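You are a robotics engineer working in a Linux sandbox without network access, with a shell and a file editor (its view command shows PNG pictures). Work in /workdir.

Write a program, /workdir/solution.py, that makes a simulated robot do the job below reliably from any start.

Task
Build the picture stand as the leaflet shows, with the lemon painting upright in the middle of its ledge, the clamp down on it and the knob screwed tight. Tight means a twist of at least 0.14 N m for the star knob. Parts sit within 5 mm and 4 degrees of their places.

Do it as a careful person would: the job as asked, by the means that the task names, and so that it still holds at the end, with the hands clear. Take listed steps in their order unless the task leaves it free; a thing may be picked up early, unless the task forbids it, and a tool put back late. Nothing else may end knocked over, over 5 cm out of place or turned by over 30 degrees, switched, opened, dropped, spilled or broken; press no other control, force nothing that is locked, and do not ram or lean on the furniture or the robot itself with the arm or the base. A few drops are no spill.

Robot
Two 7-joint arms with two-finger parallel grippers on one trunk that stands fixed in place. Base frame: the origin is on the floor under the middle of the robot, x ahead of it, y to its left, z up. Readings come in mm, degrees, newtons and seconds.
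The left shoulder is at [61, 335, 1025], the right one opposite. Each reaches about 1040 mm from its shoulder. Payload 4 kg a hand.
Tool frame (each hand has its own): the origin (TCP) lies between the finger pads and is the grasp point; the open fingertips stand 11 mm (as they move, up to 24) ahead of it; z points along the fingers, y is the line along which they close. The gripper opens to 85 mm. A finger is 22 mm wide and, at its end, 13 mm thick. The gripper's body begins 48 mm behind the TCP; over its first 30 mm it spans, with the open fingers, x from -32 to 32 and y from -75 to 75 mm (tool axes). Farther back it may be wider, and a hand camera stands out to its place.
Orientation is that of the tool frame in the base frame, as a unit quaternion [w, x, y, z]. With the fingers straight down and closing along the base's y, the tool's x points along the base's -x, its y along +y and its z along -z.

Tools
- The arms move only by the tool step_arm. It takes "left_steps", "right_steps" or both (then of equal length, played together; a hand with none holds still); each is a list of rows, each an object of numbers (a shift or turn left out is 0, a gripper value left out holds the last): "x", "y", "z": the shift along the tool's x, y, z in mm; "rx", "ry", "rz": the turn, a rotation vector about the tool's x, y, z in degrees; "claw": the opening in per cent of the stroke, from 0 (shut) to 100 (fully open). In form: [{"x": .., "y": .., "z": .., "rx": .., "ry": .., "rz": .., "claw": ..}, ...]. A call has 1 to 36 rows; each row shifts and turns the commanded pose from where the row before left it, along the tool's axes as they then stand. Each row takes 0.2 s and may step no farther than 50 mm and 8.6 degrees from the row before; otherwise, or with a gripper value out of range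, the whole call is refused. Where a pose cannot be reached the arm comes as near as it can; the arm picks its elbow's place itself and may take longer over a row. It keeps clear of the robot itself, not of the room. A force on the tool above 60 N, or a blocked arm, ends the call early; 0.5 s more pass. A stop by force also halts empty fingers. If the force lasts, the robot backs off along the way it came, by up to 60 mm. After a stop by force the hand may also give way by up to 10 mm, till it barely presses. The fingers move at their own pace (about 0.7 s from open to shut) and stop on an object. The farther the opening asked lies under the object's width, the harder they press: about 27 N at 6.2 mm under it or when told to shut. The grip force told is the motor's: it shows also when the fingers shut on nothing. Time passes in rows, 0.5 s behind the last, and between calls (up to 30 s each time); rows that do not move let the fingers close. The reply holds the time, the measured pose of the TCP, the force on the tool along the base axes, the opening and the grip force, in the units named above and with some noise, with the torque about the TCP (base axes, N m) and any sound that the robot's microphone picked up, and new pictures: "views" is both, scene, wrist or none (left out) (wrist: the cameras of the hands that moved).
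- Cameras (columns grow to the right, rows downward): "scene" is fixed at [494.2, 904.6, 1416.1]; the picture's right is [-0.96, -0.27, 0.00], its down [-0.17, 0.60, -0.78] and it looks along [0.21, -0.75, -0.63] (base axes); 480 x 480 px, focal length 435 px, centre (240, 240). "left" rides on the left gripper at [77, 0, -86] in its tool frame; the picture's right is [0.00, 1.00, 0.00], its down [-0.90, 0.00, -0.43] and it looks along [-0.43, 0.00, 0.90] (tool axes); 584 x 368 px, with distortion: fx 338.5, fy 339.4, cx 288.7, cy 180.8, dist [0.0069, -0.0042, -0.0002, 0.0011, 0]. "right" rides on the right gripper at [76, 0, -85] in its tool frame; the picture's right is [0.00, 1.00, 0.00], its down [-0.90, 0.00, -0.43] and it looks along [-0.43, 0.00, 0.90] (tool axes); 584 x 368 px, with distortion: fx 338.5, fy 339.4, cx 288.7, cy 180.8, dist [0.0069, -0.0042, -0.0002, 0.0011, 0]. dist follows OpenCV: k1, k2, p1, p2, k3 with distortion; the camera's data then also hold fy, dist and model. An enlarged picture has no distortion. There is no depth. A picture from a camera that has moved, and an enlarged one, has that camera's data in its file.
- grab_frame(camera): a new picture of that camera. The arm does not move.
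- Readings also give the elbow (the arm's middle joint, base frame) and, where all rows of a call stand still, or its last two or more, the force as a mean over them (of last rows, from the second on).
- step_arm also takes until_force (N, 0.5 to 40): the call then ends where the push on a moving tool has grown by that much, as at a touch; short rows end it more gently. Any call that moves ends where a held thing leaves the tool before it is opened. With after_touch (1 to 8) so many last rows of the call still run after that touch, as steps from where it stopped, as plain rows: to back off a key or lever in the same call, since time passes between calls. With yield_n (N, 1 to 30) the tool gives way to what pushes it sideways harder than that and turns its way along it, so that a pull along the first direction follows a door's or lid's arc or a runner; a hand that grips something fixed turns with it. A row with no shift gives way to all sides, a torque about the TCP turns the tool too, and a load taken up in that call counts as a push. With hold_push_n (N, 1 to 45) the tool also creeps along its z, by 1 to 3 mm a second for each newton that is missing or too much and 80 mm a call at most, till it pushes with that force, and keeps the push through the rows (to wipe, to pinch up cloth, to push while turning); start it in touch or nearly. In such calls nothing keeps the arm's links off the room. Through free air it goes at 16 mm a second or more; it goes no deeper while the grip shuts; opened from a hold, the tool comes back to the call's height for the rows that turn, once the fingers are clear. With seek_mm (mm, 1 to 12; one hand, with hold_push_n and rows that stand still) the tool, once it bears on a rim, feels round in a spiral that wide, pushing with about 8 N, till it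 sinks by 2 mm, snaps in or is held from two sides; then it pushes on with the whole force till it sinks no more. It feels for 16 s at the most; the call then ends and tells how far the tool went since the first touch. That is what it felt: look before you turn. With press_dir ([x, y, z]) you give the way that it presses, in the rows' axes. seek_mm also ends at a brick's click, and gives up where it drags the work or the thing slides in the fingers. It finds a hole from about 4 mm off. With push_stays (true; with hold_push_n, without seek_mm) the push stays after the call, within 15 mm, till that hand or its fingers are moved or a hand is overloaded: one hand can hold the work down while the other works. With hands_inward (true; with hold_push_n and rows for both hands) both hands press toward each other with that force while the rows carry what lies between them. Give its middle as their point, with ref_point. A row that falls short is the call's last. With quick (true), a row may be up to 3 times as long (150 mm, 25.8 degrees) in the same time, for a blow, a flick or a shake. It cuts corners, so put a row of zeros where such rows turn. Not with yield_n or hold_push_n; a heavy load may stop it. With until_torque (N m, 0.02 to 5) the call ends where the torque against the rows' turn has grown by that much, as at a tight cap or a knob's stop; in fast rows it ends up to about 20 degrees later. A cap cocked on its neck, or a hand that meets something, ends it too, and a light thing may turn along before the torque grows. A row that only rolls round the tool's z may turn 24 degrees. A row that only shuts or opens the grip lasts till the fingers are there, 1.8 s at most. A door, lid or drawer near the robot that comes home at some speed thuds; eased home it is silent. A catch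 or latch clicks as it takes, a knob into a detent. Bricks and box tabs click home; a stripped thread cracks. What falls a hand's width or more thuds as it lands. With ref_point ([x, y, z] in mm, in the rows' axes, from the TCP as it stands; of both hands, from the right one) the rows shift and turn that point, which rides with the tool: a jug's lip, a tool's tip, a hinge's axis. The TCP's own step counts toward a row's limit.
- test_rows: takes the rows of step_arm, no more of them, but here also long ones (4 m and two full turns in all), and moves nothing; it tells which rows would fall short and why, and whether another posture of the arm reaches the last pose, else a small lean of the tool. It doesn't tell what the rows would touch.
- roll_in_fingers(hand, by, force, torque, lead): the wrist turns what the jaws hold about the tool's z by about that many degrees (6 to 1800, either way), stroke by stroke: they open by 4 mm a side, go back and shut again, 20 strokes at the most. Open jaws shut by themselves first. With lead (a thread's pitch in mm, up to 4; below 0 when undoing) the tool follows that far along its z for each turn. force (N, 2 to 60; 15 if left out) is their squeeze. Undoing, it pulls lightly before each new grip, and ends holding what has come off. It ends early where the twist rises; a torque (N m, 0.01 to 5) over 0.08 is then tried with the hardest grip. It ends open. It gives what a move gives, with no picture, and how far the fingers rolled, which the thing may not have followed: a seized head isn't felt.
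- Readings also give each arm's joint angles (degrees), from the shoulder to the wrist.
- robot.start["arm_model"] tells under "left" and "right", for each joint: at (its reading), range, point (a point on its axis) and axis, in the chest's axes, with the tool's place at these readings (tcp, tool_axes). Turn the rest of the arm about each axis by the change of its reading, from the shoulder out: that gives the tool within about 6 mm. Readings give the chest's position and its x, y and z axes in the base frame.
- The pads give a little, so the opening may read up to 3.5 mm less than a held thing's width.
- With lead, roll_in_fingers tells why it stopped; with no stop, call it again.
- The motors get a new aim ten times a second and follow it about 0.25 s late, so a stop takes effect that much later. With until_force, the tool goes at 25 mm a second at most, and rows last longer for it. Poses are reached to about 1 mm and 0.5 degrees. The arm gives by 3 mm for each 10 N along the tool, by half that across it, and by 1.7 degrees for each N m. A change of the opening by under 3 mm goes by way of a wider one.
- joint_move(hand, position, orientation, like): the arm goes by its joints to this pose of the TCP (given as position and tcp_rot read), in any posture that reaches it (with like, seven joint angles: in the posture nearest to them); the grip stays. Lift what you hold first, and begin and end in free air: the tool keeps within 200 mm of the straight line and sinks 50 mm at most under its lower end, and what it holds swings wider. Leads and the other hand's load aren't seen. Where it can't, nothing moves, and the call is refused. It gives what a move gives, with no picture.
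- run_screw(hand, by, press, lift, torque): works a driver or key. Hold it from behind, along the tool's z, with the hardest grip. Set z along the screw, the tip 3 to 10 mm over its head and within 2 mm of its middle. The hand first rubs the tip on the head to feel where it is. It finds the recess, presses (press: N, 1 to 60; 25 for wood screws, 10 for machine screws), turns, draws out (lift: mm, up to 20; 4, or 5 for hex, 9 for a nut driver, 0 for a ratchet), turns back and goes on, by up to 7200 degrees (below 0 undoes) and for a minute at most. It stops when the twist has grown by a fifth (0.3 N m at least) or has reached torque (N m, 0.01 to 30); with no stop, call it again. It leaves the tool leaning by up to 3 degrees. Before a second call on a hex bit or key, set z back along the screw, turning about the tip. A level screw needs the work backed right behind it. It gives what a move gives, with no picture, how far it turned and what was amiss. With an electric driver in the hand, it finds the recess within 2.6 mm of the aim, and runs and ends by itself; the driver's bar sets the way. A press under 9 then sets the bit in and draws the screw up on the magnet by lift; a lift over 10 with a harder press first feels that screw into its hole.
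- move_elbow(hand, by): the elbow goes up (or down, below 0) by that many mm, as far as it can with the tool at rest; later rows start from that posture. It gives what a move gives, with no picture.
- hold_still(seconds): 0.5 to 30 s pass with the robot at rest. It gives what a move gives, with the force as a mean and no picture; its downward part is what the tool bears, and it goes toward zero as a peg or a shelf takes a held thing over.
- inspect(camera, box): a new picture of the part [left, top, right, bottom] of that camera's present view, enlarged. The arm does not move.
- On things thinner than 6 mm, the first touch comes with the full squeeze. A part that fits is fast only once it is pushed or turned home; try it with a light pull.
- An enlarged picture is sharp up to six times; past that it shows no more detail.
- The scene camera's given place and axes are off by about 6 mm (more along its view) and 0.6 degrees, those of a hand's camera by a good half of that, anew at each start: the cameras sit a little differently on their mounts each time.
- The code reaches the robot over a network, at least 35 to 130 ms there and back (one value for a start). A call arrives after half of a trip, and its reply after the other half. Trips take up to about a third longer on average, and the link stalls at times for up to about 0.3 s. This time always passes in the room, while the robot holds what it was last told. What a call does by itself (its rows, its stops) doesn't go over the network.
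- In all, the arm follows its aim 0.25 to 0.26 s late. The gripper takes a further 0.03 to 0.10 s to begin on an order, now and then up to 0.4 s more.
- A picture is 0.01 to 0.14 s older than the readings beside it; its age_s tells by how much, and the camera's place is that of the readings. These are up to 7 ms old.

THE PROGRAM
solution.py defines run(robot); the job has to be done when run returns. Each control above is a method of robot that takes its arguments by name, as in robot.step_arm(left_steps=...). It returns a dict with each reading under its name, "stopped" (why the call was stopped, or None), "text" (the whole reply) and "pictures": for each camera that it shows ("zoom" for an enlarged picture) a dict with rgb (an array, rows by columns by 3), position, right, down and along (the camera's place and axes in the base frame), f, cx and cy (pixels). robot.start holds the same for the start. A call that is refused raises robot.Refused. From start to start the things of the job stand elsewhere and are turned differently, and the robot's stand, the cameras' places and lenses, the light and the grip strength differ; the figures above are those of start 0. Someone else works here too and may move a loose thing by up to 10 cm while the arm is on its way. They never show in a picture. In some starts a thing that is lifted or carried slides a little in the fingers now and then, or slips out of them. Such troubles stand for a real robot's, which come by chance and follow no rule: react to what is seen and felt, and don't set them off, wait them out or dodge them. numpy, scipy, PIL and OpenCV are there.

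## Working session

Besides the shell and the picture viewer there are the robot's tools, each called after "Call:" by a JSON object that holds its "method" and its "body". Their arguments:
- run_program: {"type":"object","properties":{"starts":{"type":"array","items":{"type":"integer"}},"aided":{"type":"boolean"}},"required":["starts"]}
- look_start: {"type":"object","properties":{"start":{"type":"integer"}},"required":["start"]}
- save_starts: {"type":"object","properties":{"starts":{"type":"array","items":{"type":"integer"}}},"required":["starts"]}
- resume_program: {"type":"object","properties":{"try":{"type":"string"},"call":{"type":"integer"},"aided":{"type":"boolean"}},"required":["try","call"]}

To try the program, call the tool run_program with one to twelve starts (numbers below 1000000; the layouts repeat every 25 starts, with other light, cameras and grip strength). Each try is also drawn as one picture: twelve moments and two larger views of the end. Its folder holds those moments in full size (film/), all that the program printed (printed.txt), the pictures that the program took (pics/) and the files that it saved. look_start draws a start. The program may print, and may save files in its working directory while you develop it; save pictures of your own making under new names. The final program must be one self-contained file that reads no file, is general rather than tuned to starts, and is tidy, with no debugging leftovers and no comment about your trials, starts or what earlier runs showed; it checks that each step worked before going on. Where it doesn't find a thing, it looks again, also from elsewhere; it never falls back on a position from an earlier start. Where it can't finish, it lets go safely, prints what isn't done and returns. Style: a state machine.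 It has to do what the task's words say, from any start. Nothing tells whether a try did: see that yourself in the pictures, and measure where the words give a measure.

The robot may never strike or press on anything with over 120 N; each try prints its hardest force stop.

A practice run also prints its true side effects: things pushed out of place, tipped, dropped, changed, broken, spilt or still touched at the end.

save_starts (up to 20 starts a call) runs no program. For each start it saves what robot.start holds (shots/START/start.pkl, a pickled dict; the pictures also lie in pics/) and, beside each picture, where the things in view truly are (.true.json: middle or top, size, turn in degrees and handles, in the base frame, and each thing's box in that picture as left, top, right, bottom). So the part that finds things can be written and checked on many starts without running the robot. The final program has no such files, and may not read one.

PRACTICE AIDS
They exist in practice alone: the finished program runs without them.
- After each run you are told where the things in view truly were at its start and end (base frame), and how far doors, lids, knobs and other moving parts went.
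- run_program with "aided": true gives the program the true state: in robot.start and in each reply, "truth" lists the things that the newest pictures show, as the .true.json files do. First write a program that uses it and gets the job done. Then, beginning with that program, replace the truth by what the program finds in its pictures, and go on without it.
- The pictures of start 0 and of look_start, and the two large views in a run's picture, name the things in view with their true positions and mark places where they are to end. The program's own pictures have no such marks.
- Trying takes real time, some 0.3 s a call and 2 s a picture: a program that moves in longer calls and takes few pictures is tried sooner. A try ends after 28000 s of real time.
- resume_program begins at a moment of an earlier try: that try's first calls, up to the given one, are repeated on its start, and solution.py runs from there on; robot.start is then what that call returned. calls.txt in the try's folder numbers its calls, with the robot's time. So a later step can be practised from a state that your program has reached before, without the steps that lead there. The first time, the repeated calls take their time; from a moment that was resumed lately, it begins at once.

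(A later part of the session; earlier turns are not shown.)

```bash
cd /workdir; cat dev/h_parts.py dev/e_arm.py; python3 tab.py; cat /tmp/st.py /tmp/sum.sh dev/off.py
```

```text
ORDER = ("mast", "right post", "left post", "ledge", "rail", "painting", "clamp", "knob")
BEAM = shift(0.0, -22.5, 46.0) @ turn(EX, -12.0)
MORTISE = 28.0
MAST_TOP = 290.0 - MORTISE
POST_SPACING = 90.0
INSERT = shift(0.0, -17.0, 36.0) @ turn(EX, 90.0)
STAR = (29.0, 42.7)
IN_REST = shift(z=6.0)


def base_shape():
    s = Shape()
    for k in (1, -1):
        s.block((k * 114.2, k * 135.8, -102.3, 102.3, 0, 38), 3.0)
    s.block((-117, 117, 62.3, 87.5, 9.5, 29), 3.0)
    s.block((-114, 114, -30, 22, -33.8, 0), T=BEAM)
    s.hole(0, 0, 14.0, 7.0, 1, BEAM)
    for k in (1, -1):
        s.hole(k * POST_SPACING, 0, 10.0, 8.0, 1, BEAM)
    return s.finish()


def mast_shape():
    s = Shape()
    s.block((-14, 14, -7, 7, 0, 273.5))
    s.taper([(273.5, 14, 7), (283.3, 12.3, 5.4), (290, 7.5, 3.5)])
    s.rows = s.rows[np.abs(s.rows[:, 2] - 272.5) > 0.01]
    return s.finish()


def post_shape():
    s = Shape()
    s.block((-10, 10, -8, 8, 0, 163))
    s.block((-6, 6, -5, 5, 163, 181))
    return s.finish()


def ledge_shape():
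    s = Shape()
    s.block((-110, 110, -44, -9.2, 0, 13))
    s.block((-110, 110, -44, -35, 12.99, 21))
    s.block((-26, 26, -13.9, 16.7, 0, 36))
    s.hole(0, 36, 14.45, 7.4, 1)
    s.hole(0, 0, 14.45, 7.4, -1)
    return s.finish()


def rail_shape():
    s = Shape()
    s.block((-110, 110, -14, 14, 0, 18))
    for z, up in ((18, 1), (0, -1)):
        s.hole(0, z, 14.45, 7.45, up)
        for k in (1, -1):
            s.hole(k * POST_SPACING, z, 6.45, 5.4, up)
    return s.finish()


def painting_shape():
    s = Shape()
    s.block((-100, 100, -8.6, 8.6, 0, 160), 0.6)
    return s.finish()


def clamp_shape():
    s = Shape()
    s.block((-25, 25, -16.5, 16.4, 0, 54))
    s.block((-25, 25, -42.4, -16.5, 0, 9))
    s.block((-25, 25, -42.4, -33.3, -8, 0))
    s.hole(0, 54, 14.5, 7.35, 1)
    s.hole(0, 0, 14.5, 7.35, -1)
    s.ring(INSERT, 5.4)
    s.ring(INSERT, 3.2, True)
    return s.finish()


def knob_shape():
    s = Shape()
    s.rod(3.0, 0, 12.5)
    s.rod(7.0, 12.5, STAR[0])
    s.ring(shift(z=12.5) @ turn(EX, 180), 7.0, rounding=0.45)
    a = np.radians(np.arange(12) * 30.0)
    star = np.tile([15.6, 12.1], 6)[:, None] * np.c_[np.cos(a), np.sin(a), 0 * a]
    s.outline(star + STAR[1] * EZ, EZ, 1.0)
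    s.outline(star[::-1] + STAR[0] * EZ, -EZ, 1.0)
    for k in range(0, 12, 2):
        s.edge(star[k] + STAR[0] * EZ, star[k] + STAR[1] * EZ, unit(np.cross(star[k] - star[k - 1], EZ)),
               unit(np.cross(star[k + 1] - star[k], EZ)), 2.0)
    for k in range(3):
        s.block((-7, 7, -12, 12, *STAR), T=turn(EZ, 60 * k), edges=False)
    return s.finish()


def rest_shape():
    s = Shape()
    for k in (1, -1):
        s.block((-60, 60, k * 9.2, k * 35, 0, 22))
    s.block((-60, 60, -9.2, 9.2, 0, 5.7), edges=False)
    return s.finish()


def block_shape():
    s = Shape()
    s.block((-30, 30, -30, 30, 0, 19))
    s.ring(shift(z=19), 3.6, True)
    return s.finish()


class Grip:
    """Tool poses, in a part's frame, that close on two opposite faces of a box of it."""

    def __init__(self, shape, span, axis, anchors, cost, T=np.eye(4),
                 depths=(1.0, 3.0, 5.0, 9.0, 14.0), angles=np.arange(0.0, 360.0, 15.0)):
        low, high = np.array(span, float).reshape(3, 2).T
        self.width = high[axis] - low[axis]
        closing, tip = np.eye(3)[axis], fingertip(self.width)
        turns = np.array([tool_frame((0, 0, 0), rot(closing, a) @ np.roll(closing, 1), side * closing)
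                          for a in angles for side in (1, -1)])
        t, a, d = (g.ravel() for g in np.meshgrid(range(len(turns)), range(len(anchors)), depths))
        poses = turns[t]
        poses[:, :3, 3] = np.array(anchors, float)[a] + poses[:, :3, 2] * (d - tip)[:, None]
        pad = np.array([(x, 0, tip - z, 1) for x in np.linspace(-9, 9, 5) for z in np.linspace(1.5, 34.5, 12)])
        spots = (poses @ pad.T)[:, :3].transpose(0, 2, 1)
        area = 13.2 * ((spots > low) & (spots < high)).all(2).sum(1)
        poses = T @ poses
        room = np.minimum(*(gap(hand_boxes(self.width + 12.0).at(poses @ shift(z=-back)), shape.boxes, 10.0)
                            for back in (0.0, 20.0)))
        keep = (area > 110.0) & (room > 2.5)
        self.poses = poses[keep]
        self.cost = (50.0 * np.maximum(0.0, 1.0 - area / 330.0) + np.broadcast_to(cost, len(anchors))[a])[keep]


def stick_grips(shape, half_x, half_y, length, best):
    heights = np.arange(55.0, length - 20.0, 15.0)
    span, anchors = (-half_x, half_x, -half_y, half_y, 0, length), heights[:, None] * EZ
    return [Grip(shape, span, axis, anchors, 0.15 * np.abs(heights - best) + 10.0 * axis) for axis in (0, 1)]


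def base_grips(shape):
    places = np.arange(-80.0, 81.0, 20.0)
    return [Grip(shape, (-114, 114, -30, 22, -34, 0), 1, [(x, -4, -17) for x in places],
                 0.4 * np.abs(places), BEAM, depths=(3.0, 7.0, 11.0))]


def ledge_grips(shape):
    places = np.array([-95.0, -75.0, -55.0, 55.0, 75.0, 95.0])
    sleeve = [(0, y, z) for y in (-6, 0, 6) for z in (18, 24, 29)]
    return [Grip(shape, (-26, 26, -13.9, 16.7, 0, 36), 0, sleeve, 0.0, depths=(3.0, 8.0, 13.0)),
            Grip(shape, (-110, 110, -44, -9.2, 0, 13), 1, [(x, -26.6, 6.5) for x in places], 0.3 * np.abs(places)),
            Grip(shape, (-110, 110, -44, -35, 0, 21), 2, [(x, -30, 10.5) for x in places], 0.4 * np.abs(places))]


def rail_grips(shape):
    places = np.arange(-90.0, 91.0, 15.0)
    return [Grip(shape, (-110, 110, -14, 14, 0, 18), axis, [(x, 0, 9) for x in places],
                 0.15 * np.abs(places), depths=(-6.0, -2.0, 1.0, 3.5, 6.0, 11.0)) for axis in (1, 2)]


def painting_grips(shape):
    rim = [(x, 0, z) for x in np.arange(-90.0, 91.0, 15.0) for z in (8, 152)]
    rim += [(x, 0, z) for x in (-92, 92) for z in np.arange(20.0, 141.0, 20.0)]
    return [Grip(shape, (-100, 100, -8.6, 8.6, 0, 160), 1, rim, [0.25 * abs(x) for x, _, _ in rim],
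                 depths=(3.0, 7.0, 12.0))]


def clamp_grips(shape):
    span, depths = (-25, 25, -16.5, 16.4, 0, 54), (3.0, 8.0, 13.0)
    return [Grip(shape, span, 0, [(0, 0, z) for z in (18, 27, 36)], (2.0, 0.0, 2.0), depths=depths),
            Grip(shape, span, 1, [(x, 0, 34) for x in (-10, 0, 10)], 15.0, depths=depths),
            Grip(shape, span, 2, [(x, 0, 27) for x in (-10, 0, 10)], 15.0, depths=depths)]


def knob_grips(shape):
    span = (-9, 9, -13.5, 13.5, *STAR)
    return [Grip(shape, span, 1, [(0, 0, 36)], 0.0, turn(EZ, a), depths=(2.0, 6.0)) for a in (0, 60, 120)]


class Part:
    """A thing on the table: its model, its place in the stand and what is known of it.

    The seat is given in the beam's frame, and the entry is the lift above the seat at which the
    part first meets the stand. Twins are the turns that leave it the same.
    """

    def __init__(self, name, shape, material, usual, grips=None, seat=None, entry=0.0, twins=()):
        self.name, self.shape, self.material, self.seat, self.entry = name, shape, material, seat, entry
        self.grips = grips(shape) if grips else []
        self.twins = self.lookalikes = [np.eye(4), *twins]
        self.rests = [moved(usual, -apply(usual, shape.middle) * (1, 1, 0))]
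        self.rests += [T for T in shape.resting_poses(self.twins)
                       if all(T[2, :3] @ (usual @ twin)[2, :3] < 0.97 for twin in self.twins)]
        self.layings = self.rests
        self.pose = self.hold = self.last_seen = None
        self.fitted = self.stuck = self.upset = False

    def boxes(self):
        return self.shape.boxes.at(self.pose)


def half_turns(height):
    return [turn(EZ, 180)] + [shift(z=height) @ turn(axis, 180) for axis in (EX, EY)]


def make_parts():
    upright, lying, clamp_seat = np.eye(4), turn(EX, -90), shift(z=173.0)
    parts = [Part("base", base_shape(), "beech", upright, base_grips),
             Part("mast", mast_shape(), "beech", shift(z=7) @ lying, lambda s: stick_grips(s, 14, 7, 273, 100),
                  shift(z=-MORTISE), MORTISE, [turn(EZ, 180)])]
    parts += [Part(f"{side} post", post_shape(), "beech", shift(z=8) @ lying,
                   lambda s: stick_grips(s, 10, 8, 163, 85), shift(x, 0, -MORTISE), MORTISE, [turn(EZ, 180)])
              for side, x in (("right", POST_SPACING), ("left", -POST_SPACING))]
    parts += [Part("ledge", ledge_shape(), "beech", upright, ledge_grips, shift(), MAST_TOP),
              Part("rail", rail_shape(), "beech", upright, rail_grips, shift(z=163.0 - MORTISE), 127.0,
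                   half_turns(18.0)),
              Part("painting", painting_shape(), "canvas", IN_REST, painting_grips, shift(0, -24.0, 13.0), 23.0),
              Part("clamp", clamp_shape(), "beech", shift(z=16.4) @ lying, clamp_grips, clamp_seat, MAST_TOP - 173.0),
              Part("knob", knob_shape(), "plastic", upright, knob_grips, clamp_seat @ INSERT, 0.0,
                   [turn(EZ, a) for a in range(60, 360, 60)]),
              Part("rest", rest_shape(), "walnut", upright, twins=[turn(EZ, 180)]),
              Part("block", block_shape(), "walnut", upright, twins=[turn(EZ, a) for a in (90, 180, 270)])]
    parts = {part.name: part for part in parts}
    parts["painting"].lookalikes = [np.eye(4)] + half_turns(160.0)
    return parts


# --------------------------------------------------------------- the robot

CAMERA_MOUNT = frame((76.8, 0.0, -85.3), np.array([[0.0, -0.9026, -0.4305],
                                                   [1.0, 0.0, 0.0],
                                                   [0.0, -0.4305, 0.9026]]) / (1.0, 1.0000086, 1.0000086))
LENS = np.array([338.5, 289.0, 181.0])
PICTURE_SIZE = np.array([584.0, 368.0])


class Trouble(Exception):
    """A step did not go as planned."""


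class Refusal(Trouble):
    """The robot refused a call."""


class StandMoved(Trouble):
    """The stand has to be found anew."""


class BadHold(Trouble):
    """The part has to be taken anew."""


class Arm:
    """One arm: its readings, its commanded pose and its camera."""

    def __init__(self, rig, name):
        self.rig, self.name = rig, name
        start = rig.robot.start
        self.kin = Kinematics(start["arm_model"][name], np.array(start["chest position"]))
        self.mount = CAMERA_MOUNT.copy()
        self.table_colour = None
        self.aim = self.pose
        self.load = None
        self.way_out = []
        self.moving = False

    def reading(self, key):
        return self.rig.readings[f"{self.name}_{key}"]

    @property
    def pose(self):
        w, x, y, z = self.reading("tcp_rot")
        return frame(self.reading("position"), Rotation.from_quat([x, y, z, w]).as_matrix())

    @property
    def joints(self):
        return np.array(self.reading("joint angles"), float)

    @property
    def roll(self):
        """The last joint's angle, counted the way that drives a screw in."""
        return self.joints[6] * self.kin.sign[6] * self.kin.tool[2, 2]

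    @property
    def opening(self):
        return float(self.reading("finger_gap"))

    @property
    def force(self):
        return np.array(self.reading("ft_force"), float)

    def boxes(self, with_load=True):
        groups = [limb_boxes(self.kin, self.kin.forward(self.joints)[1]).item(0),
                  hand_boxes(self.opening).at(self.pose)]
        if self.load and with_load:
            groups.append(self.load.shape.boxes.at(self.pose @ self.load.hold))
        return Boxes.join(groups)

    def step(self, rows, **options):
        """Plays rows; returns why they were cut short, or None."""
        stopped = self.rig.call("step_arm", **{f"{self.name}_steps": rows}, **options)
        self.moving = bool(stopped) or any(set(row) - {"claw"} for row in rows[-2:])
        for row in rows:
            v = [row.get(k, 0.0) for k in ("x", "y", "z", "rx", "ry", "rz")]
            self.aim = self.aim @ frame(v[:3], rot(v[3:]))
        if stopped:
            self.aim = self.pose
        elif "hold_push_n" in options:
            creep = self.aim[:3, :3] @ options.get("press_dir", EZ)
            self.aim = moved(self.aim, creep * (creep @ (self.pose - self.aim)[:3, 3]))
        return stopped

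    def rows_to(self, goals, pace):
        rows, last = [], self.aim
        for goal in goals:
            distance, angle = difference(last, goal)
            n = int(max(1, np.ceil(distance / pace), np.ceil(angle / min(6.0, 1.0 + pace / 3.0))))
            poses = [between(last, goal, k / n) for k in range(n + 1)]
            for a, b in zip(poses, poses[1:]):
                d = inv(a) @ b
                values = np.r_[d[:3, 3], rotvec(d[:3, :3])]
                rows.append(dict(zip(("x", "y", "z", "rx", "ry", "rz"), map(float, values))))
            last = goal
        return rows

    def line(self, *goals, pace=20.0, rest=0, **options):
        """Straight moves through the goals at pace mm a row, then rest rows at a standstill."""
        rows = self.rows_to(goals, pace) + [{}] * rest
        for i in range(0, len(rows), 36):
            stopped = self.step(rows[i:i + 36], **options)
            if stopped:
                return stopped
        return None

    def settle(self, goal):
        """Moves to the goal in free air, and makes up for a sag that exceeds the joints' coarseness."""
        for _ in range(3):
            if self.line(goal, rest=2):
                raise Trouble(f"the {self.name} hand met something")
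            if close_to(self.pose, goal, 1.6, 0.6):
                break
            self.aim = between(self.aim, self.pose, 0.7)

    def wait(self, seconds=0.5):
        self.rig.call("hold_still", seconds=seconds)

    def steady(self):
        if self.moving:
            self.wait(0.8)
            self.moving = False

    def grip(self, opening):
        self.step([{"claw": float(np.clip(opening / 0.85, 0.0, 100.0))}])

    def swing(self, q, halvings=3):
        """Goes by the joints to the posture q, in shorter legs if refused; tells whether it got there."""
        T = self.kin.forward(q)[0][0]
        x, y, z, w = Rotation.from_matrix(T[:3, :3]).as_quat()
        try:
            stopped = self.rig.call("joint_move", hand=self.name, position=T[:3, 3].tolist(),
                                    orientation=[w, x, y, z], like=q.tolist())
        except Refusal:
            return halvings > 0 and all(self.swing(leg, halvings - 1) for leg in ((self.joints + q) / 2, q))
        self.aim, self.moving = self.pose if stopped else T, True
        if stopped:
            raise Trouble(f"the {self.name} arm was stopped on its way: {stopped}")
        points = self.kin.forward(np.array([self.joints, q]))[1]
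        return np.linalg.norm(points[0] - points[1], axis=1).max() < 90.0 and np.abs(self.joints - q).max() < 90.0


class Rig:
    """The robot and its latest readings."""

    def __init__(self, robot):
        self.robot = robot
        self.readings = dict(robot.start)
        self.arms = {name: Arm(self, name) for name in HANDS}

    def call(self, method, **arguments):
        try:
            reply = getattr(self.robot, method)(**arguments)
        except self.robot.Refused as refusal:
            raise Refusal(f"{method} was refused: {refusal}") from None
        self.readings.update(reply)
        return reply["stopped"]

    def other(self, arm):
        return self.arms["left" if arm.name == "right" else "right"]


--- 0 [0.2, -0.0, 1024.8] [439.5, 135.3, 1105.4] [429.0, -165.3, 1073.9] [ 494.2  904.6 1416.1]
clamp [712, -145, 769] 10; ledge [595, -270, 758] -88; block [695, -295, 749] -90; painting [870, -208, 826] -115; mast [672, 232, 747] -92; post [661, 292, 748] -95; post [606, 347, 748] -92; base [713, 56, 766] -11; knob [601, -101, 761] 94; rail [642, 502, 749] -27
[('stand base', [272.0, 205.0, 52.0]), ('long mast', [28.0, 14.0, 290.0]), ('side post', [20.0, 16.0, 181.0]), ('side post', [20.0, 16.0, 181.0]), ('canvas ledge', [220.0, 61.0, 36.0]), ('top rail', [220.0, 28.0, 18.0]), ('lemon painting', [200.0, 17.0, 160.0]), ('canvas clamp', [50.0, 62.0, 59.0]), ('star knob', [27.0, 30.0, 43.0]), ('knob block', [60.0, 60.0, 19.0])]
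--- 1 [-0.1, 0.1, 1024.8] [444.1, 118.7, 1037.8] [477.7, -259.3, 1007.9] [ 348.2  820.2 1471. ]
clamp [695, -134, 769] -34; ledge [596, -228, 758] -84; block [695, -245, 749] -90; painting [828, -186, 826] -87; mast [695, 286, 747] -85; rest [828, -186, 751] -87; post [640, 341, 748] -88; post [637, 435, 748] -101; base [690, 91, 766] -26; knob [713, -346, 761] 102; rail [638, 534, 749] -4
[('stand base', [272.0, 205.0, 52.0]), ('long mast', [28.0, 14.0, 290.0]), ('side post', [20.0, 16.0, 181.0]), ('side post', [20.0, 16.0, 181.0]), ('canvas ledge', [220.0, 61.0, 36.0]), ('top rail', [220.0, 28.0, 18.0]), ('lemon painting', [200.0, 17.0, 160.0]), ('canvas clamp', [50.0, 62.0, 59.0]), ('star knob', [27.0, 30.0, 43.0]), ('knob block', [60.0, 60.0, 19.0]), ('painting rest', [120.0, 70.0, 22.0])]
--- 2 [-0.0, -0.2, 1024.8] [522.4, 149.5, 1035.5] [433.3, -153.0, 1071.7] [  76.8  955.4 1671.8]
clamp [903, -125, 769] -107; ledge [545, -230, 758] 91; block [695, -245, 749] -90; painting [795, -235, 826] -88; mast [671, 261, 747] -92; post [708, 357, 748] -88; post [629, 416, 748] -86; base [672, 65, 766] 166; knob [685, -161, 761] -3; rail [653, 488, 749] -3
[('stand base', [272.0, 205.0, 52.0]), ('long mast', [28.0, 14.0, 290.0]), ('side post', [20.0, 16.0, 181.0]), ('side post', [20.0, 16.0, 181.0]), ('canvas ledge', [220.0, 61.0, 36.0]), ('top rail', [220.0, 28.0, 18.0]), ('lemon painting', [200.0, 17.0, 160.0]), ('canvas clamp', [50.0, 62.0, 59.0]), ('star knob', [27.0, 30.0, 43.0]), ('knob block', [60.0, 60.0, 19.0])]
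--- 3 [0.0, 0.2, 1024.8] [373.4, 47.0, 1032.7] [427.0, -336.5, 1073.3] [ 334.2  399.6 1708.3]
clamp [724, -273, 769] -95; ledge [607, -433, 758] 99; painting [952, -272, 826] -85; mast [702, 117, 747] -82; post [660, 188, 748] -96; post [662, 245, 748] -97; base [693, -74, 766] -167; knob [575, -243, 761] -48; rail [808, 357, 749] 154
--- 4 [0.1, 0.1, 1024.9] [514.0, 176.1, 1040.4] [502.9, -205.1, 1022.2] [ 379.6  849.8 1562.7]
clamp [708, -125, 769] -50; ledge [581, -263, 758] -94; block [695, -245, 749] -90; painting [880, -168, 826] -92; mast [649, 295, 747] -93; post [592, 350, 748] -94; post [638, 396, 748] -91; base [636, 96, 766] -99; knob [621, -104, 761] 137; rail [680, 544, 749] -71
--- 5 [0.0, 0.1, 1024.6] [517.3, 167.1, 1040.6] [417.4, -193.5, 1089.4] [ 134.4  927.7 1655.8]
clamp [822, -14, 769] -82; ledge [575, -283, 758] 91; painting [907, -229, 826] -57; mast [676, 203, 747] -90; post [670, 248, 748] -89; post [663, 293, 748] -90; base [657, 0, 766] -90; knob [523, -64, 761] 6; rail [712, 391, 749] -154
--- 6 [-0.0, 0.1, 1024.6] [438.0, 140.3, 1089.7] [488.6, -237.9, 1002.7] [-175.  1129.6 1967.7]
clamp [743, -130, 769] -154; ledge [627, -272, 758] -97; block [745, -245, 749] -90; painting [897, -216, 826] -78; mast [711, 275, 747] -97; post [670, 354, 748] -87; post [703, 394, 748] -90; base [738, 118, 766] 0; knob [723, -349, 761] 115; rail [708, 488, 749] -24
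--- 7 [-0.1, -0.1, 1024.6] [431.4, 159.2, 1082.4] [438.7, -137.4, 1045.6] [ 396.2  934.6 1472.3]
clamp [675, -68, 769] 164; ledge [572, -116, 758] -90; block [695, -195, 749] -90; painting [840, -158, 826] -123; mast [719, 322, 747] -95; post [662, 382, 748] -92; post [736, 471, 748] -122; base [727, 139, 766] -175; knob [727, -292, 761] 158; rail [808, 595, 749] 6
--- 8 [0.0, 0.0, 1024.8] [419.4, 188.2, 1092.9] [422.5, -181.6, 1083.3] [ 450.5  593.  1688.4]
clamp [635, -382, 769] -116; ledge [533, -236, 758] 94; block [695, -295, 749] -90; painting [894, -154, 826] -103; mast [672, 244, 747] -91; post [615, 306, 748] -92; post [620, 380, 748] -89; base [661, 98, 766] -178; knob [619, -176, 761] 124; rail [698, 492, 749] 179
--- 9 [0.1, -0.1, 1024.8] [489.9, 235.3, 1029.4] [494.6, -225.6, 1018.4] [ 568.7  946.9 1464.9]
clamp [779, -335, 769] 171; ledge [598, -170, 758] 93; block [745, -245, 749] -90; painting [883, -190, 826] -59; mast [731, 273, 747] -89; post [674, 339, 748] -104; post [662, 412, 748] -92; base [732, 110, 766] 9; knob [722, -127, 761] -115; rail [720, 538, 749] -48
--- 10 [-0.2, 0.0, 1024.9] [498.9, 215.4, 1023.4] [429.8, -163.6, 1083.1] [ 258.6  774.5 1501.5]
clamp [806, 63, 769] 39; ledge [573, -278, 758] -79; block [695, -295, 749] -90; painting [811, -231, 826] -85; mast [690, 250, 747] -90; post [646, 303, 748] -96; post [640, 353, 748] -88; base [628, 52, 766] -92; knob [588, -129, 761] 154; rail [641, 487, 749] -136
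--- 11 [-0.2, -0.1, 1024.8] [531.6, 112.2, 1025.0] [505.7, -370.9, 1012.1] [ 109.8 1287.7 1955.9]
clamp [813, -440, 769] -46; ledge [573, -370, 758] 111; block [695, -395, 749] -90; painting [841, -236, 826] -82; mast [664, 112, 747] -99; rest [841, -236, 751] -82; post [729, 207, 748] -87; post [672, 287, 748] -65; base [649, -91, 766] -92; knob [688, -313, 761] 151; rail [700, 379, 749] -2
# load a pickled state offline
exec(open('/workdir/dev/off.py').read()); exec(load_code(*'abcdefghijklmnop')); exec(open('/workdir/dev/y_dev.py').read())
import pickle
class U(pickle.Unpickler):
    def find_class(s,m,n):
        if n in globals() and not m.startswith(('numpy','scipy','builtins','functools')): return globals()[n]
        return super().find_class(m,n)
def state(path):
    (b,name),n=U(open(path,'rb')).load(); fresh=make_parts()
    for k,q in b.parts.items():
        for a in ('grips','shape','rests','layings','twins','lookalikes','seat','entry'): setattr(q,a,getattr(fresh[k],a))
    return b
from collections import Counter
def desc(grip,gs): return dict(Counter(tuple(int(v) for v in np.round(grip.poses[g][:3,2]*10))+(int(np.sign(np.round(grip.poses[g][2,0],2))),) for g in gs))
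def why(b,name):
    c=b.cell; pl=b.planner; p=b.parts[name]
    for arm in c.arms:
        sp=Space(arm.kin,c.obstacles(p),TRUNK)
        for grip in p.grips:
            al=np.arange(len(grip.cost))
            take=Choices(sp,grip.poses,grip.width,takings(p,p.pose),al,grip.width+14); put=Choices(sp,grip.poses,grip.width,[(partial(putting,w),0) for w,_ in pl.ways_in(p)],al,grip.width+14)
            both=np.intersect1d(take.grasp,put.grasp)
            print(arm.name,grip.width,len(al),'\n take',desc(grip,set(take.grasp)),'\n put',desc(grip,set(put.grasp)),'\n both',desc(grip,both))
            if len(both): print(' tracks put',desc(grip,put.tracks(both)),'take',desc(grip,take.tracks(both)))
#!/bin/bash
# condensed story of tries
for d in "$@"; do echo "== $d"; python3 - "$d" <<'P'
import sys,re
out=[]
for l in open(sys.argv[1]+'/printed.txt'):
    l=l.rstrip()
    m=re.match(r'\[(\d+)\] t=(\d+) cpu=\d+ (\w+)(.*)',l)
    if m:
        if m[3] in('take','draw_near'): out.append(f"\n[{m[1]}]{m[3]} "+' '.join(m[4].split(' cost')[0].split())+(' fit' if 'fits' in l else ' lay'))
        elif m[3] in('put_back','take_again','push_back','finish','give_up','tighten'): out.append(f'[{m[1]}]{m[3]}')
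        last=m[2]
    elif l.startswith('    at '): w=re.match(r'    at [a-z ]+ (\S+) (\w+)',l); out.append(w[1]+('!' if w[2]=='True' else ''))
    elif l.startswith('    felt'): out.append('~'+l.split()[2])
    elif l.startswith('    seated'): out.append('seated'+l[l.index('['):])
    elif re.match(r'    (touch|pull|height)',l): out.append(' '.join(l.split()[:3])[:22])
    elif re.match(r'Trouble|Not |No |Cannot|The stand|Traceback',l) or 'heard' in l or 'found' in l and 'REFUSED' not in l: out.append('<'+l.strip()[:95]+'>')
    elif 'STOP' in l and 'left the tool' not in l and 'torque' not in l: out.append('<'+l.strip()[:110]+'>')
print(' '.join(out),'t',last)
P
done
import pickle,time,sys,glob
def load_code(*parts):
    src=''.join(open(f).read() for p in parts for f in sorted(glob.glob(f'/workdir/dev/{p}_*.py')))
    return src
class FakeRobot:
    class Refused(Exception): pass
    def __init__(s,start): s.start=start
def load_survey(path):
    D=pickle.load(open(path,'rb')); c=Cell(FakeRobot(D['start']))
    pics=[Picture(l['data'],c.rig.arms[l['h']],l['position'],Boxes(**l['blockers'])) for l in D['log']]
    return c,pics
def tile(ims,cols,out='/tmp/m.png',scale=1.0):
    h=max(i.shape[0] for i in ims);w=max(i.shape[1] for i in ims)
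    ims=[np.pad(i,((0,h-i.shape[0]),(0,w-i.shape[1]),(0,0))) for i in ims];ims+=[ims[0]*0]*(-len(ims)%cols)
    M=np.concatenate([np.concatenate(ims[i:i+cols],1) for i in range(0,len(ims),cols)])[...,::-1]
    cv2.imwrite(out,cv2.resize(M,None,fx=scale,fy=scale,interpolation=cv2.INTER_AREA))
def teleport(c):
    def travel(arm,q):
        T=arm.kin.forward(q)[0][0]; x,y,z,w=Rotation.from_matrix(T[:3,:3]).as_quat()
        c.rig.readings.update({arm.name+'_position':T[:3,3],arm.name+'_tcp_rot':[w,x,y,z],arm.name+'_joint angles':q}); arm.aim=T
    c.travel=travel
def true_poses(things,table=740):
    out={};LIE=turn(EX,-90)
    for t in things:
        n=t['name'].split()[-1];x,y,z=t['centre'];F=frame((x,y,table),rot(EZ,t['yaw']))
        if n=='post': n='right post' if 'right post' not in out else 'left post'; out[n]=F@shift(0,-90.5,8)@LIE
        elif n=='mast': out[n]=F@shift(0,-145,7)@LIE
        elif n=='ledge': out[n]=F@shift(y=13.7)
        elif n=='clamp': out[n]=F@shift(0,-23,16.4)@LIE
        elif n=='painting': out[n]=F@shift(z=6); out['rest']=F
        elif n in('base','rail','knob','block'): out[n]=F
    return out
def layout(s):
    import json
    T={}
    for c in ['scene','left','right']:
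        for t in json.load(open(f'/workdir/shots/{s}/pics/000_{c}.true.json'))['things']: T[(t['name'],tuple(t['centre']))]=t
    P=true_poses(sorted(T.values(),key=lambda t:t['centre'][1]))
    if 'block' not in P: P['block']=frame({3:(745,-395,740),5:(695,-295,740)}[s],rot(EZ,-90))
    return P
def surveyed(s):
    import os
    c,pics=load_survey(f'/workdir/runs/009_start{s}/log.pkl'); f=f'/tmp/mounts9_{s}.pkl'
    if not os.path.exists(f): calibrate(c.arms,pics); pickle.dump([a.mount for a in c.arms],open(f,'wb'))
    for a,m in zip(c.arms,pickle.load(open(f,'rb'))): a.mount=m
    return c,pics
def known(s):
    import os
    c=Cell(FakeRobot(pickle.load(open(f'/workdir/shots/{s}/start.pkl','rb')))); f=f'/tmp/room9_{s}.pkl'
    if not os.path.exists(f):
        d,pics=surveyed(s)
        for a in d.arms: a.table_colour=table_colour([p for p in pics if p.arm is a],740)
        survey_room(d.room,pics); pickle.dump(vars(d.room),open(f,'wb'))
    vars(c.room).update(pickle.load(open(f,'rb'))); c.room.clutter=0
    for n,T in layout(s).items(): c.parts[n].pose=T
    c.parts['block'].pose=frame((c.room.front+209,c.room.wall+280,740)); c.parts['knob'].pose=c.parts['knob'].pose@turn(EZ,30)
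    return c
```

```bash
cd /workdir; sed -n 292,335p dev/n_hands.py; cat /tmp/ed.py; /tmp/sum.sh runs/023_start0 runs/023_start6 | cut -c1-900 | head -60; ls runs/023_start0 | head -80; du -sh runs; df -h /workdir | tail -1
```

```text
            self.check_slide(plan)
            arm.settle(self.tool_at(arm, mouth + 3.5))
            if self.lower(plan, mouth - (7.0 if close_fit else 20.0), 0.5 if close_fit else 1.0, 3.5):
                return
            if self.feel_in(plan, mouth if close_fit else mouth - 13.0):
                return
            arm.line(moved(arm.pose, (mouth + 8.0 - self.height_of(arm)) * self.aim_of(plan.part, 0.0)[:3, 2]), pace=2.0)
        raise Trouble(f"the {plan.part.name} does not go in")

    def insert(self, plan):
        """Lowers the held part through each of its joints to its seat."""
        arm, part = plan.arm, plan.part
        self.relabel(plan)
        self.look_at_joint(plan)
        self.check_slide(plan)
        arm.way_out = [self.tool_at(arm, part.entry + 9.0), self.tool_at(arm, part.entry + 32.0)]
        for mouth in [part.entry] + [TENON_TOP] * (part.name == "rail"):
            if self.height_of(arm) > mouth - 5.0:
                if mouth < part.entry:
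                    self.slide_to(plan, mouth + 8.0)
                self.pass_mouth(plan, mouth)
        self.slide_to(plan, 0.0)

    def slide_to(self, plan, height):
        """Slides the part on down to a height; where it binds, it is lined up anew."""
        arm = plan.arm
        for _ in range(5):
            if self.height_of(arm) > height + 8.0:
                self.lower(plan, height + 4.0, 2.0, 6.0)
            if self.height_of(arm) < height + 9.0:
                self.lower(plan, height if height else -2.5, 0.7, 5.0)
            if height and self.height_of(arm) < height + 3.0:
                return
            self.look_at_joint(plan)
            if self.height_of(arm) < height + 2.0:
                return
            self.check_slide(plan)
            arm.line(self.tool_at(arm, self.height_of(arm) + 2.0), pace=1.0, until_force=6.0)
        raise Trouble(f"the {plan.part.name} does not go home")

    def on_axis(self, arm, height, roll=0.0):
        """The tool pose that holds the knob in line with the insert, rolled on from how it is now."""
        aim = self.aim_of(arm.load, height)
        return aim @ turn(EZ, heading(inv(aim) @ arm.pose @ arm.load.hold) - roll) @ inv(arm.load.hold)
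def sub(path,old,new,count=1):
    s=open(path).read(); assert s.count(old)>=1,(path,old); open(path,'w').write(s.replace(old,new,count))
def cut(path,a,b,new):
    s=open(path).read(); i=s.index(a); j=s.index(b,i) if b else len(s); open(path,'w').write(s[:i]+new+s[j:])
== runs/023_start0

[33]take knob right lay <[73] found knob [ 620. -445.  752.] up [0.87 0.5  0.  ]> 
[73]take base left lay 
[102]take mast left fit 21.0 3.5 1.2! seated[1.7 0.9] 
[148]take right post left fit 19.5 3.9 0.2! seated[1.2 1.1] 
[198]take left post left fit 20.5 3.1 -0.5! seated[0.6 0.9] 
[249]take ledge left fit 242.0 2.8 0.4! seated[0.7 0.1] 
[297]take rail left fit 107.4 28.1 25.2 10.6 3.8 0.2 seated[2.6 1.1] 
[354]draw_near painting right lay 
[379]take painting right fit 4.1 0.4 seated[0.8 1.7] 
[417]take clamp right fit 68.8 1.9 0.2! seated[2.8 1.5] <No way to go on with the knob> [461]give_up <Not done: fitting the knob, tightening the knob> t 878
== runs/023_start6

[32]take base left lay 
[61]take mast left fit 19.7 4.4 0.4! seated[1.9 1. ] 
[108]take right post left fit 20.2 3.8 0.2 seated[1. 1.] 
[157]take left post left fit 21.3 3.7 -0.5 seated[0.4 0.8] 
[211]take ledge left fit 241.0 2.5 0.0! seated[0.6 0.2] 
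[267]take rail left fit 106.3 29.5 25.2 10.9 2.7 -0.2! seated[2.5 0.9] 
[323]draw_near painting right lay <Trouble: the painting is no longer where it was> <[360] found painting [ 856. -223.  826.] up [ 0. -0.  1.]> 
[360]take painting left fit <Trouble: the painting is no longer where it was> <[378] found painting [ 856. -223.  826.] up [0. 0. 1.]> 
[378]take painting left fit <Trouble: the painting is no longer where it was> <[396] found painting [ 855. -223.  826.] up [0. 0. 1.]> 
[396]take painting left fit <Trouble: the painting is no longer where it was> <[414] found painting [ 855. -223.  826.] up [-0.  0.  1.]> 
[414]take painting left fit <Trouble: the painting is no longer where it was> <[432] found painting [ 856. -223.  826.] up [-0.  0.  1.]> 
[432]take painting left fit <Trouble: the painting is no longer where it was> <[450] found painting [ 855. -222.  826.] up [-0.  0.  1.]> 
[450]take painting left fit <Trouble: the painting is no longer where it was> <[468] found painting [ 856. -222.  826.] up [0. 0. 1.]> 
[468]take painting left fit <Trouble: the painting is no longer where it was> [473]give_up <Not done: fitting the painting, fitting the clamp, fitting the knob, tightening the knob> t 923
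c65_knob_0.jpg
c65_knob_1.jpg
calls.txt
f73_knob_0.jpg
f73_knob_1.jpg
film
film.png
m117_0.jpg
m126_0.jpg
m126_1.jpg
m126_2.jpg
m134_0.jpg
m134_1.jpg
m134_2.jpg
m134_3.jpg
m134_4.jpg
m142_0.jpg
m142_1.jpg
m142_2.jpg
m148_0.jpg
m148_1.jpg
m166_0.jpg
m175_0.jpg
m175_1.jpg
m175_2.jpg
m184_0.jpg
m184_1.jpg
m184_2.jpg
m184_3.jpg
m184_4.jpg
m192_0.jpg
m192_1.jpg
m192_2.jpg
m198_0.jpg
m198_1.jpg
m218_0.jpg
m227_0.jpg
m227_1.jpg
m227_2.jpg
m235_0.jpg
m235_1.jpg
m235_2.jpg
m235_3.jpg
m235_4.jpg
m243_0.jpg
m243_1.jpg
m243_2.jpg
m249_0.jpg
m249_1.jpg
m268_0.jpg
m276_0.jpg
m276_1.jpg
m276_2.jpg
m280_0.jpg
m280_1.jpg
m280_2.jpg
m291_0.jpg
m291_1.jpg
m291_2.jpg
m297_0.jpg
m297_1.jpg
m314_0.jpg
m322_0.jpg
m322_1.jpg
m322_2.jpg
m326_0.jpg
m326_1.jpg
m326_2.jpg
m340_0.jpg
m340_1.jpg
m340_2.jpg
m340_3.jpg
m340_4.jpg
m348_0.jpg
m348_1.jpg
m348_2.jpg
m354_0.jpg
m354_1.jpg
m393_0.jpg
m400_0.jpg
4.6G	runs
/dev/vda        252G  6.0G   76G   8% /
```

```bash
cd /workdir; head -120 runs/023_start7/printed.txt | cut -c1-200
```

```text
[0] t=0 cpu=4 survey
table -0.04491623418039926 0.3411791120242559 [-0.12  0.3  -1.05  0.2   0.21 -0.1   1.84 -6.99  1.21 -0.19  0.    0.24 -0.  ]
    base [0.84]
    painting [0.77]
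    ledge [0.89, 0.44, 0.41]
    mast [0.86, 0.77]
    rail [0.85]
    right post [0.79, 0.77, 0.63, 0.62, 0.64]
    left post [0.77, 0.63, 0.64]
    clamp [0.65]
    knob [0.74, 0.64]
    block [0.75]
[32] t=71 cpu=31 search
[32] t=71 cpu=31 choose_site
site [630. 151.] -90 599 []
site [612. 151.] -90 635 []
site [625. 151.] -83 611 []
site [645. 151.] -87 600 []
site [618. 151.] -97 605 []
[32] t=71 cpu=67 choose_move
[32] t=71 cpu=67 take base left cost 11 w 52 grasp [  2. -28.  39.] [-0.3 -0.2 -0.9] [630. 151.]
    [35] confirm base 1110 0.09 0.07 [ 2.5 -2.8  0.   0.   0.   0.1]
Trouble: the base is no longer where it was
[35] t=105 cpu=67 recover
[37] t=108 cpu=67 search
    [47] confirm mast 1216 0.79 0.75 [ 0.4 -0.   0.  -0.   0.   0. ]
    [47] confirm right post 264 0.65 0.49 [ 0.3 -0.  -0.6 -0.   0.   0. ]
    [47] confirm left post 688 0.81 0.53 [ 0.5  0.  -0.2  0.  -0.1  0. ]
    [47] confirm ledge 480 0.8 0.72 [-0.2  0.2 -0.  -0.  -0.  -0.1]
    [47] confirm painting 744 0.68 0.53 [ 1.4  0.9 -0.   0.   0.  -0.1]
    [47] confirm clamp 158 0.36 0.32 [ 0.8 -0.  -0.1 -0.  -0.7  0. ]
    base [0.72]
    [47] found base [785. 189. 766.] up [0. 0. 1.]
[47] t=126 cpu=70 choose_move
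[47] t=126 cpu=71 take base left cost 12 w 52 grasp [  2. -28.  39.] [-0.3 -0.2 -0.9] [630. 151.]
    [50] confirm base 919 0.85 0.84 [ 0.4  0.2 -0.   0.   0.   0. ]
    [52] confirm base 572 0.86 0.84 [-0.1  0.   0.   0.   0.  -0. ]
    [54] confirm base 389 0.79 0.78 [ 0.1  0.2 -0.   0.   0.   0.1]
[58] t=144 cpu=71 carry
[64] t=160 cpu=72 set_down
    [77] confirm base 2903 0.64 0.58 [ 1.  -0.7 -0.   0.   0.  -0.1]
[77] t=182 cpu=79 search
[77] t=182 cpu=79 choose_move
[77] t=182 cpu=79 take mast left cost 101 w 28 grasp [  0. -20.  55.] [0. 1. 0.] fits
    [80] confirm mast 306 0.94 0.93 [-0.4  0.   0.   0.  -0.1 -0. ]
    [82] confirm mast 306 0.94 0.92 [-0.   0.   0.4  0.  -0.   0. ]
    [84] confirm mast 312 0.9 0.9 [-0.1  0.  -0.6  0.   0.  -0. ]
[88] t=202 cpu=80 carry
    [92] base 0.77 [-0.1 -0.1 0. ]
[98] t=227 cpu=81 insert
    [102] base 0.75 [-0.1 0. -0. ]; HELD mast 687 0.59 0.52 d[ 0.9 -0.  1.4 0.1 -0.1 -0.1] at[ 0.3 1.8 60.5 0.1 0.1 0.1]
    [111] base 0.78 [ 0.3 -0.  0. ]; HELD mast 1452 0.57 0.53 d[-0.2 -0.1 -0.  0.1 -0.2 -0. ] at[-0.1 -0.1 35.5 -0. -0.  0.1]
    at mast 20.5 False [-0.4  0.7  0.1]
    at mast 2.9 False [-1.8  1.  -0.2]
    at mast 0.6 True [0.1 0.1 0.6]
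    [119] base 0.83 [-0.5 -0.2 -0. ]; HELD mast 715 0.50 0.42 d[-4.1 0. -0.4 0. -0.1 -0.1] at[ 0.9 -0.5 -3.4 -0.3 -0.3 0.1]
    [125] base 0.82 [0.1 0.2 0. ]; mast 487 0.65 0.54 [-0. -0.2 -3.3 -0.9 -0.1 0. ]
    seated mast [3.3 0.9]
[125] t=265 cpu=94 choose_move
[125] t=265 cpu=95 take right post left cost 40 w 20 grasp [  0. -20.  95.] [0.  1.  0.3] fits
    [131] confirm right post 425 0.84 0.62 [-0.4  0.   0.7  0.   0.  -0. ]
    [133] confirm right post 368 0.87 0.64 [-0.2  0.   0.  -0.   0.   0. ]
    [135] confirm right post 296 0.79 0.71 [-0.  0. -0. -0. -0.  0.]
[138] t=292 cpu=95 carry
    [141] base 0.64 [-0.6 -0.2 0. ]; mast 524 0.79 0.79 [-0. -0.2 0. -1. -0.1 0.8]
[147] t=312 cpu=98 insert
    [151] base 0.64 [ 0.3 0.4 -0. ]; mast 721 0.85 0.85 [ 0. -0.2 0. -0.9 0.  0.6]; HELD right post 718 0.79 0.78 d[ 0. -0.1 1.4 0.1 -0.  0.1] at[-0.2 1.2 60.4 -0.  0.2 0.1]
    [160] base 0.69 [ 0.2 -0.3 0. ]; mast 1277 0.85 0.85 [-0. -0.2 -0. -0.9 -0.1 0.6]; HELD right post 985 0.71 0.68 d[-0. -0.1 -0.4 0.1 0. -0.2] at[ 0.4 0.1 36.3 -0. -0.  0.1]
    at right post 21.4 False [-0.3 -1.8  0.5]
    at right post 4.4 False [ 1.2 -0.1 -0.1]
    at right post 0.6 True [0.4 0.  1.4]
    [168] base 0.73 [0.2 0. 0. ]; mast 868 0.85 0.84 [-0.1 -0.2 -0. -0.9 -0.1 0.4]; HELD right post 346 0.70 0.68 d[-0.5 -0. -0.7 -0. -0.2 0.2] at[-0.2 -0.6 -0.2 -0.2 0.1 0.1]
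    [174] base 0.74 [-0.5 0. -0.1]; right post 418 0.68 0.54 [ 0.1 -0.6 -0.1 -0.3 0.  0.1]
    seated right post [0.6 0.3]
[174] t=344 cpu=102 choose_move
[174] t=344 cpu=130 take left post left cost 20 w 20 grasp [  0. -19.  85.] [0. 1. 0.] [661. 374.]
    [182] confirm left post 383 0.78 0.6 [-0.4  0.  -0.3  0.   0.  -0. ]
    [184] confirm left post 383 0.81 0.7 [ 0.1  0.  -0.1  0.  -0.   0. ]
    [186] confirm left post 298 0.74 0.6 [-0.1  0.  -0.1 -0.  -0.  -0. ]
[189] t=404 cpu=133 carry
[196] t=421 cpu=134 set_down
    [209] confirm left post 742 0.85 0.61 [-0.1  0.   0.6  0.   0.  -0. ]
[209] t=438 cpu=134 search
[209] t=438 cpu=134 choose_move
[209] t=438 cpu=162 take left post left cost 14 w 20 grasp [  0. -19.  85.] [0. 1. 0.] [661. 374.]
    [212] confirm left post 399 0.82 0.66 [ 0.7  0.  -0.1  0.  -0.1  0. ]
    [214] confirm left post 397 0.8 0.65 [ 0.   0.   0.3 -0.   0.  -0. ]
    [216] confirm left post 281 0.79 0.79 [ 0.3  0.  -0.  -0.  -0.   0. ]
[220] t=488 cpu=163 carry
[222] t=490 cpu=163 set_down
    [235] confirm left post 754 0.83 0.68 [ 0.4  0.  -1.1  0.  -0.  -0. ]
[235] t=511 cpu=168 search
[235] t=511 cpu=168 choose_move
[235] t=511 cpu=195 take left post left cost 14 w 20 grasp [  0. -19.  85.] [0. 1. 0.] [661. 374.]
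    [238] confirm left post 395 0.83 0.67 [ 0.1  0.  -0.1 -0.  -0.  -0. ]
    [240] confirm left post 396 0.77 0.63 [-0.   0.   0.1 -0.  -0.  -0. ]
    [242] confirm left post 278 0.79 0.79 [-0.  0. -0. -0. -0.  0.]
[246] t=552 cpu=195 carry
[248] t=554 cpu=196 set_down
    [261] confirm left post 758 0.83 0.68 [ 0.5  0.  -0.6  0.  -0.2 -0. ]
[261] t=575 cpu=201 search
[261] t=575 cpu=201 choose_move
[261] t=575 cpu=228 take left post left cost 14 w 20 grasp [  0. -19.  85.] [0. 1. 0.] [661. 374.]
    [264] confirm left post 396 0.82 0.67 [ 0.2  0.   0.2 -0.  -0.1 -0. ]
    [266] confirm left post 397 0.79 0.64 [ 0.1  0.   0.2 -0.   0.   0. ]
    [268] confirm left post 281 0.8 0.8 [-0.3  0.  -0.  -0.  -0.   0. ]
[271] t=615 cpu=229 carry
[273] t=618 cpu=229 set_down
    [286] confirm left post 761 0.83 0.68 [ 1.1  0.   0.2  0.  -0.2 -0. ]
[286] t=638 cpu=235 search
[286] t=638 cpu=235 choose_move
[286] t=638 cpu=263 take left post left cost 14 w 20 grasp [  0. -19.  85.] [0. 1. 0.] [661. 374.]
    [289] confirm left post 396 0.83 0.67 [ 0.2  0.  -0.  -0.   0.  -0. ]
    [291] confirm left post 396 0.78 0.65 [ 0.2  0.   0.2 -0.  -0.   0. ]
    [293] confirm left post 281 0.79 0.79 [-0.1  0.  -0.  -0.  -0.1  0. ]
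[297] t=680 cpu=263 carry
[299] t=682 cpu=264 set_down
    [312] confirm left post 758 0.84 0.65 [ 0.9  0.  -0.1  0.  -0.2 -0. ]
[312] t=703 cpu=269 search
[312] t=703 cpu=269 choose_move
```

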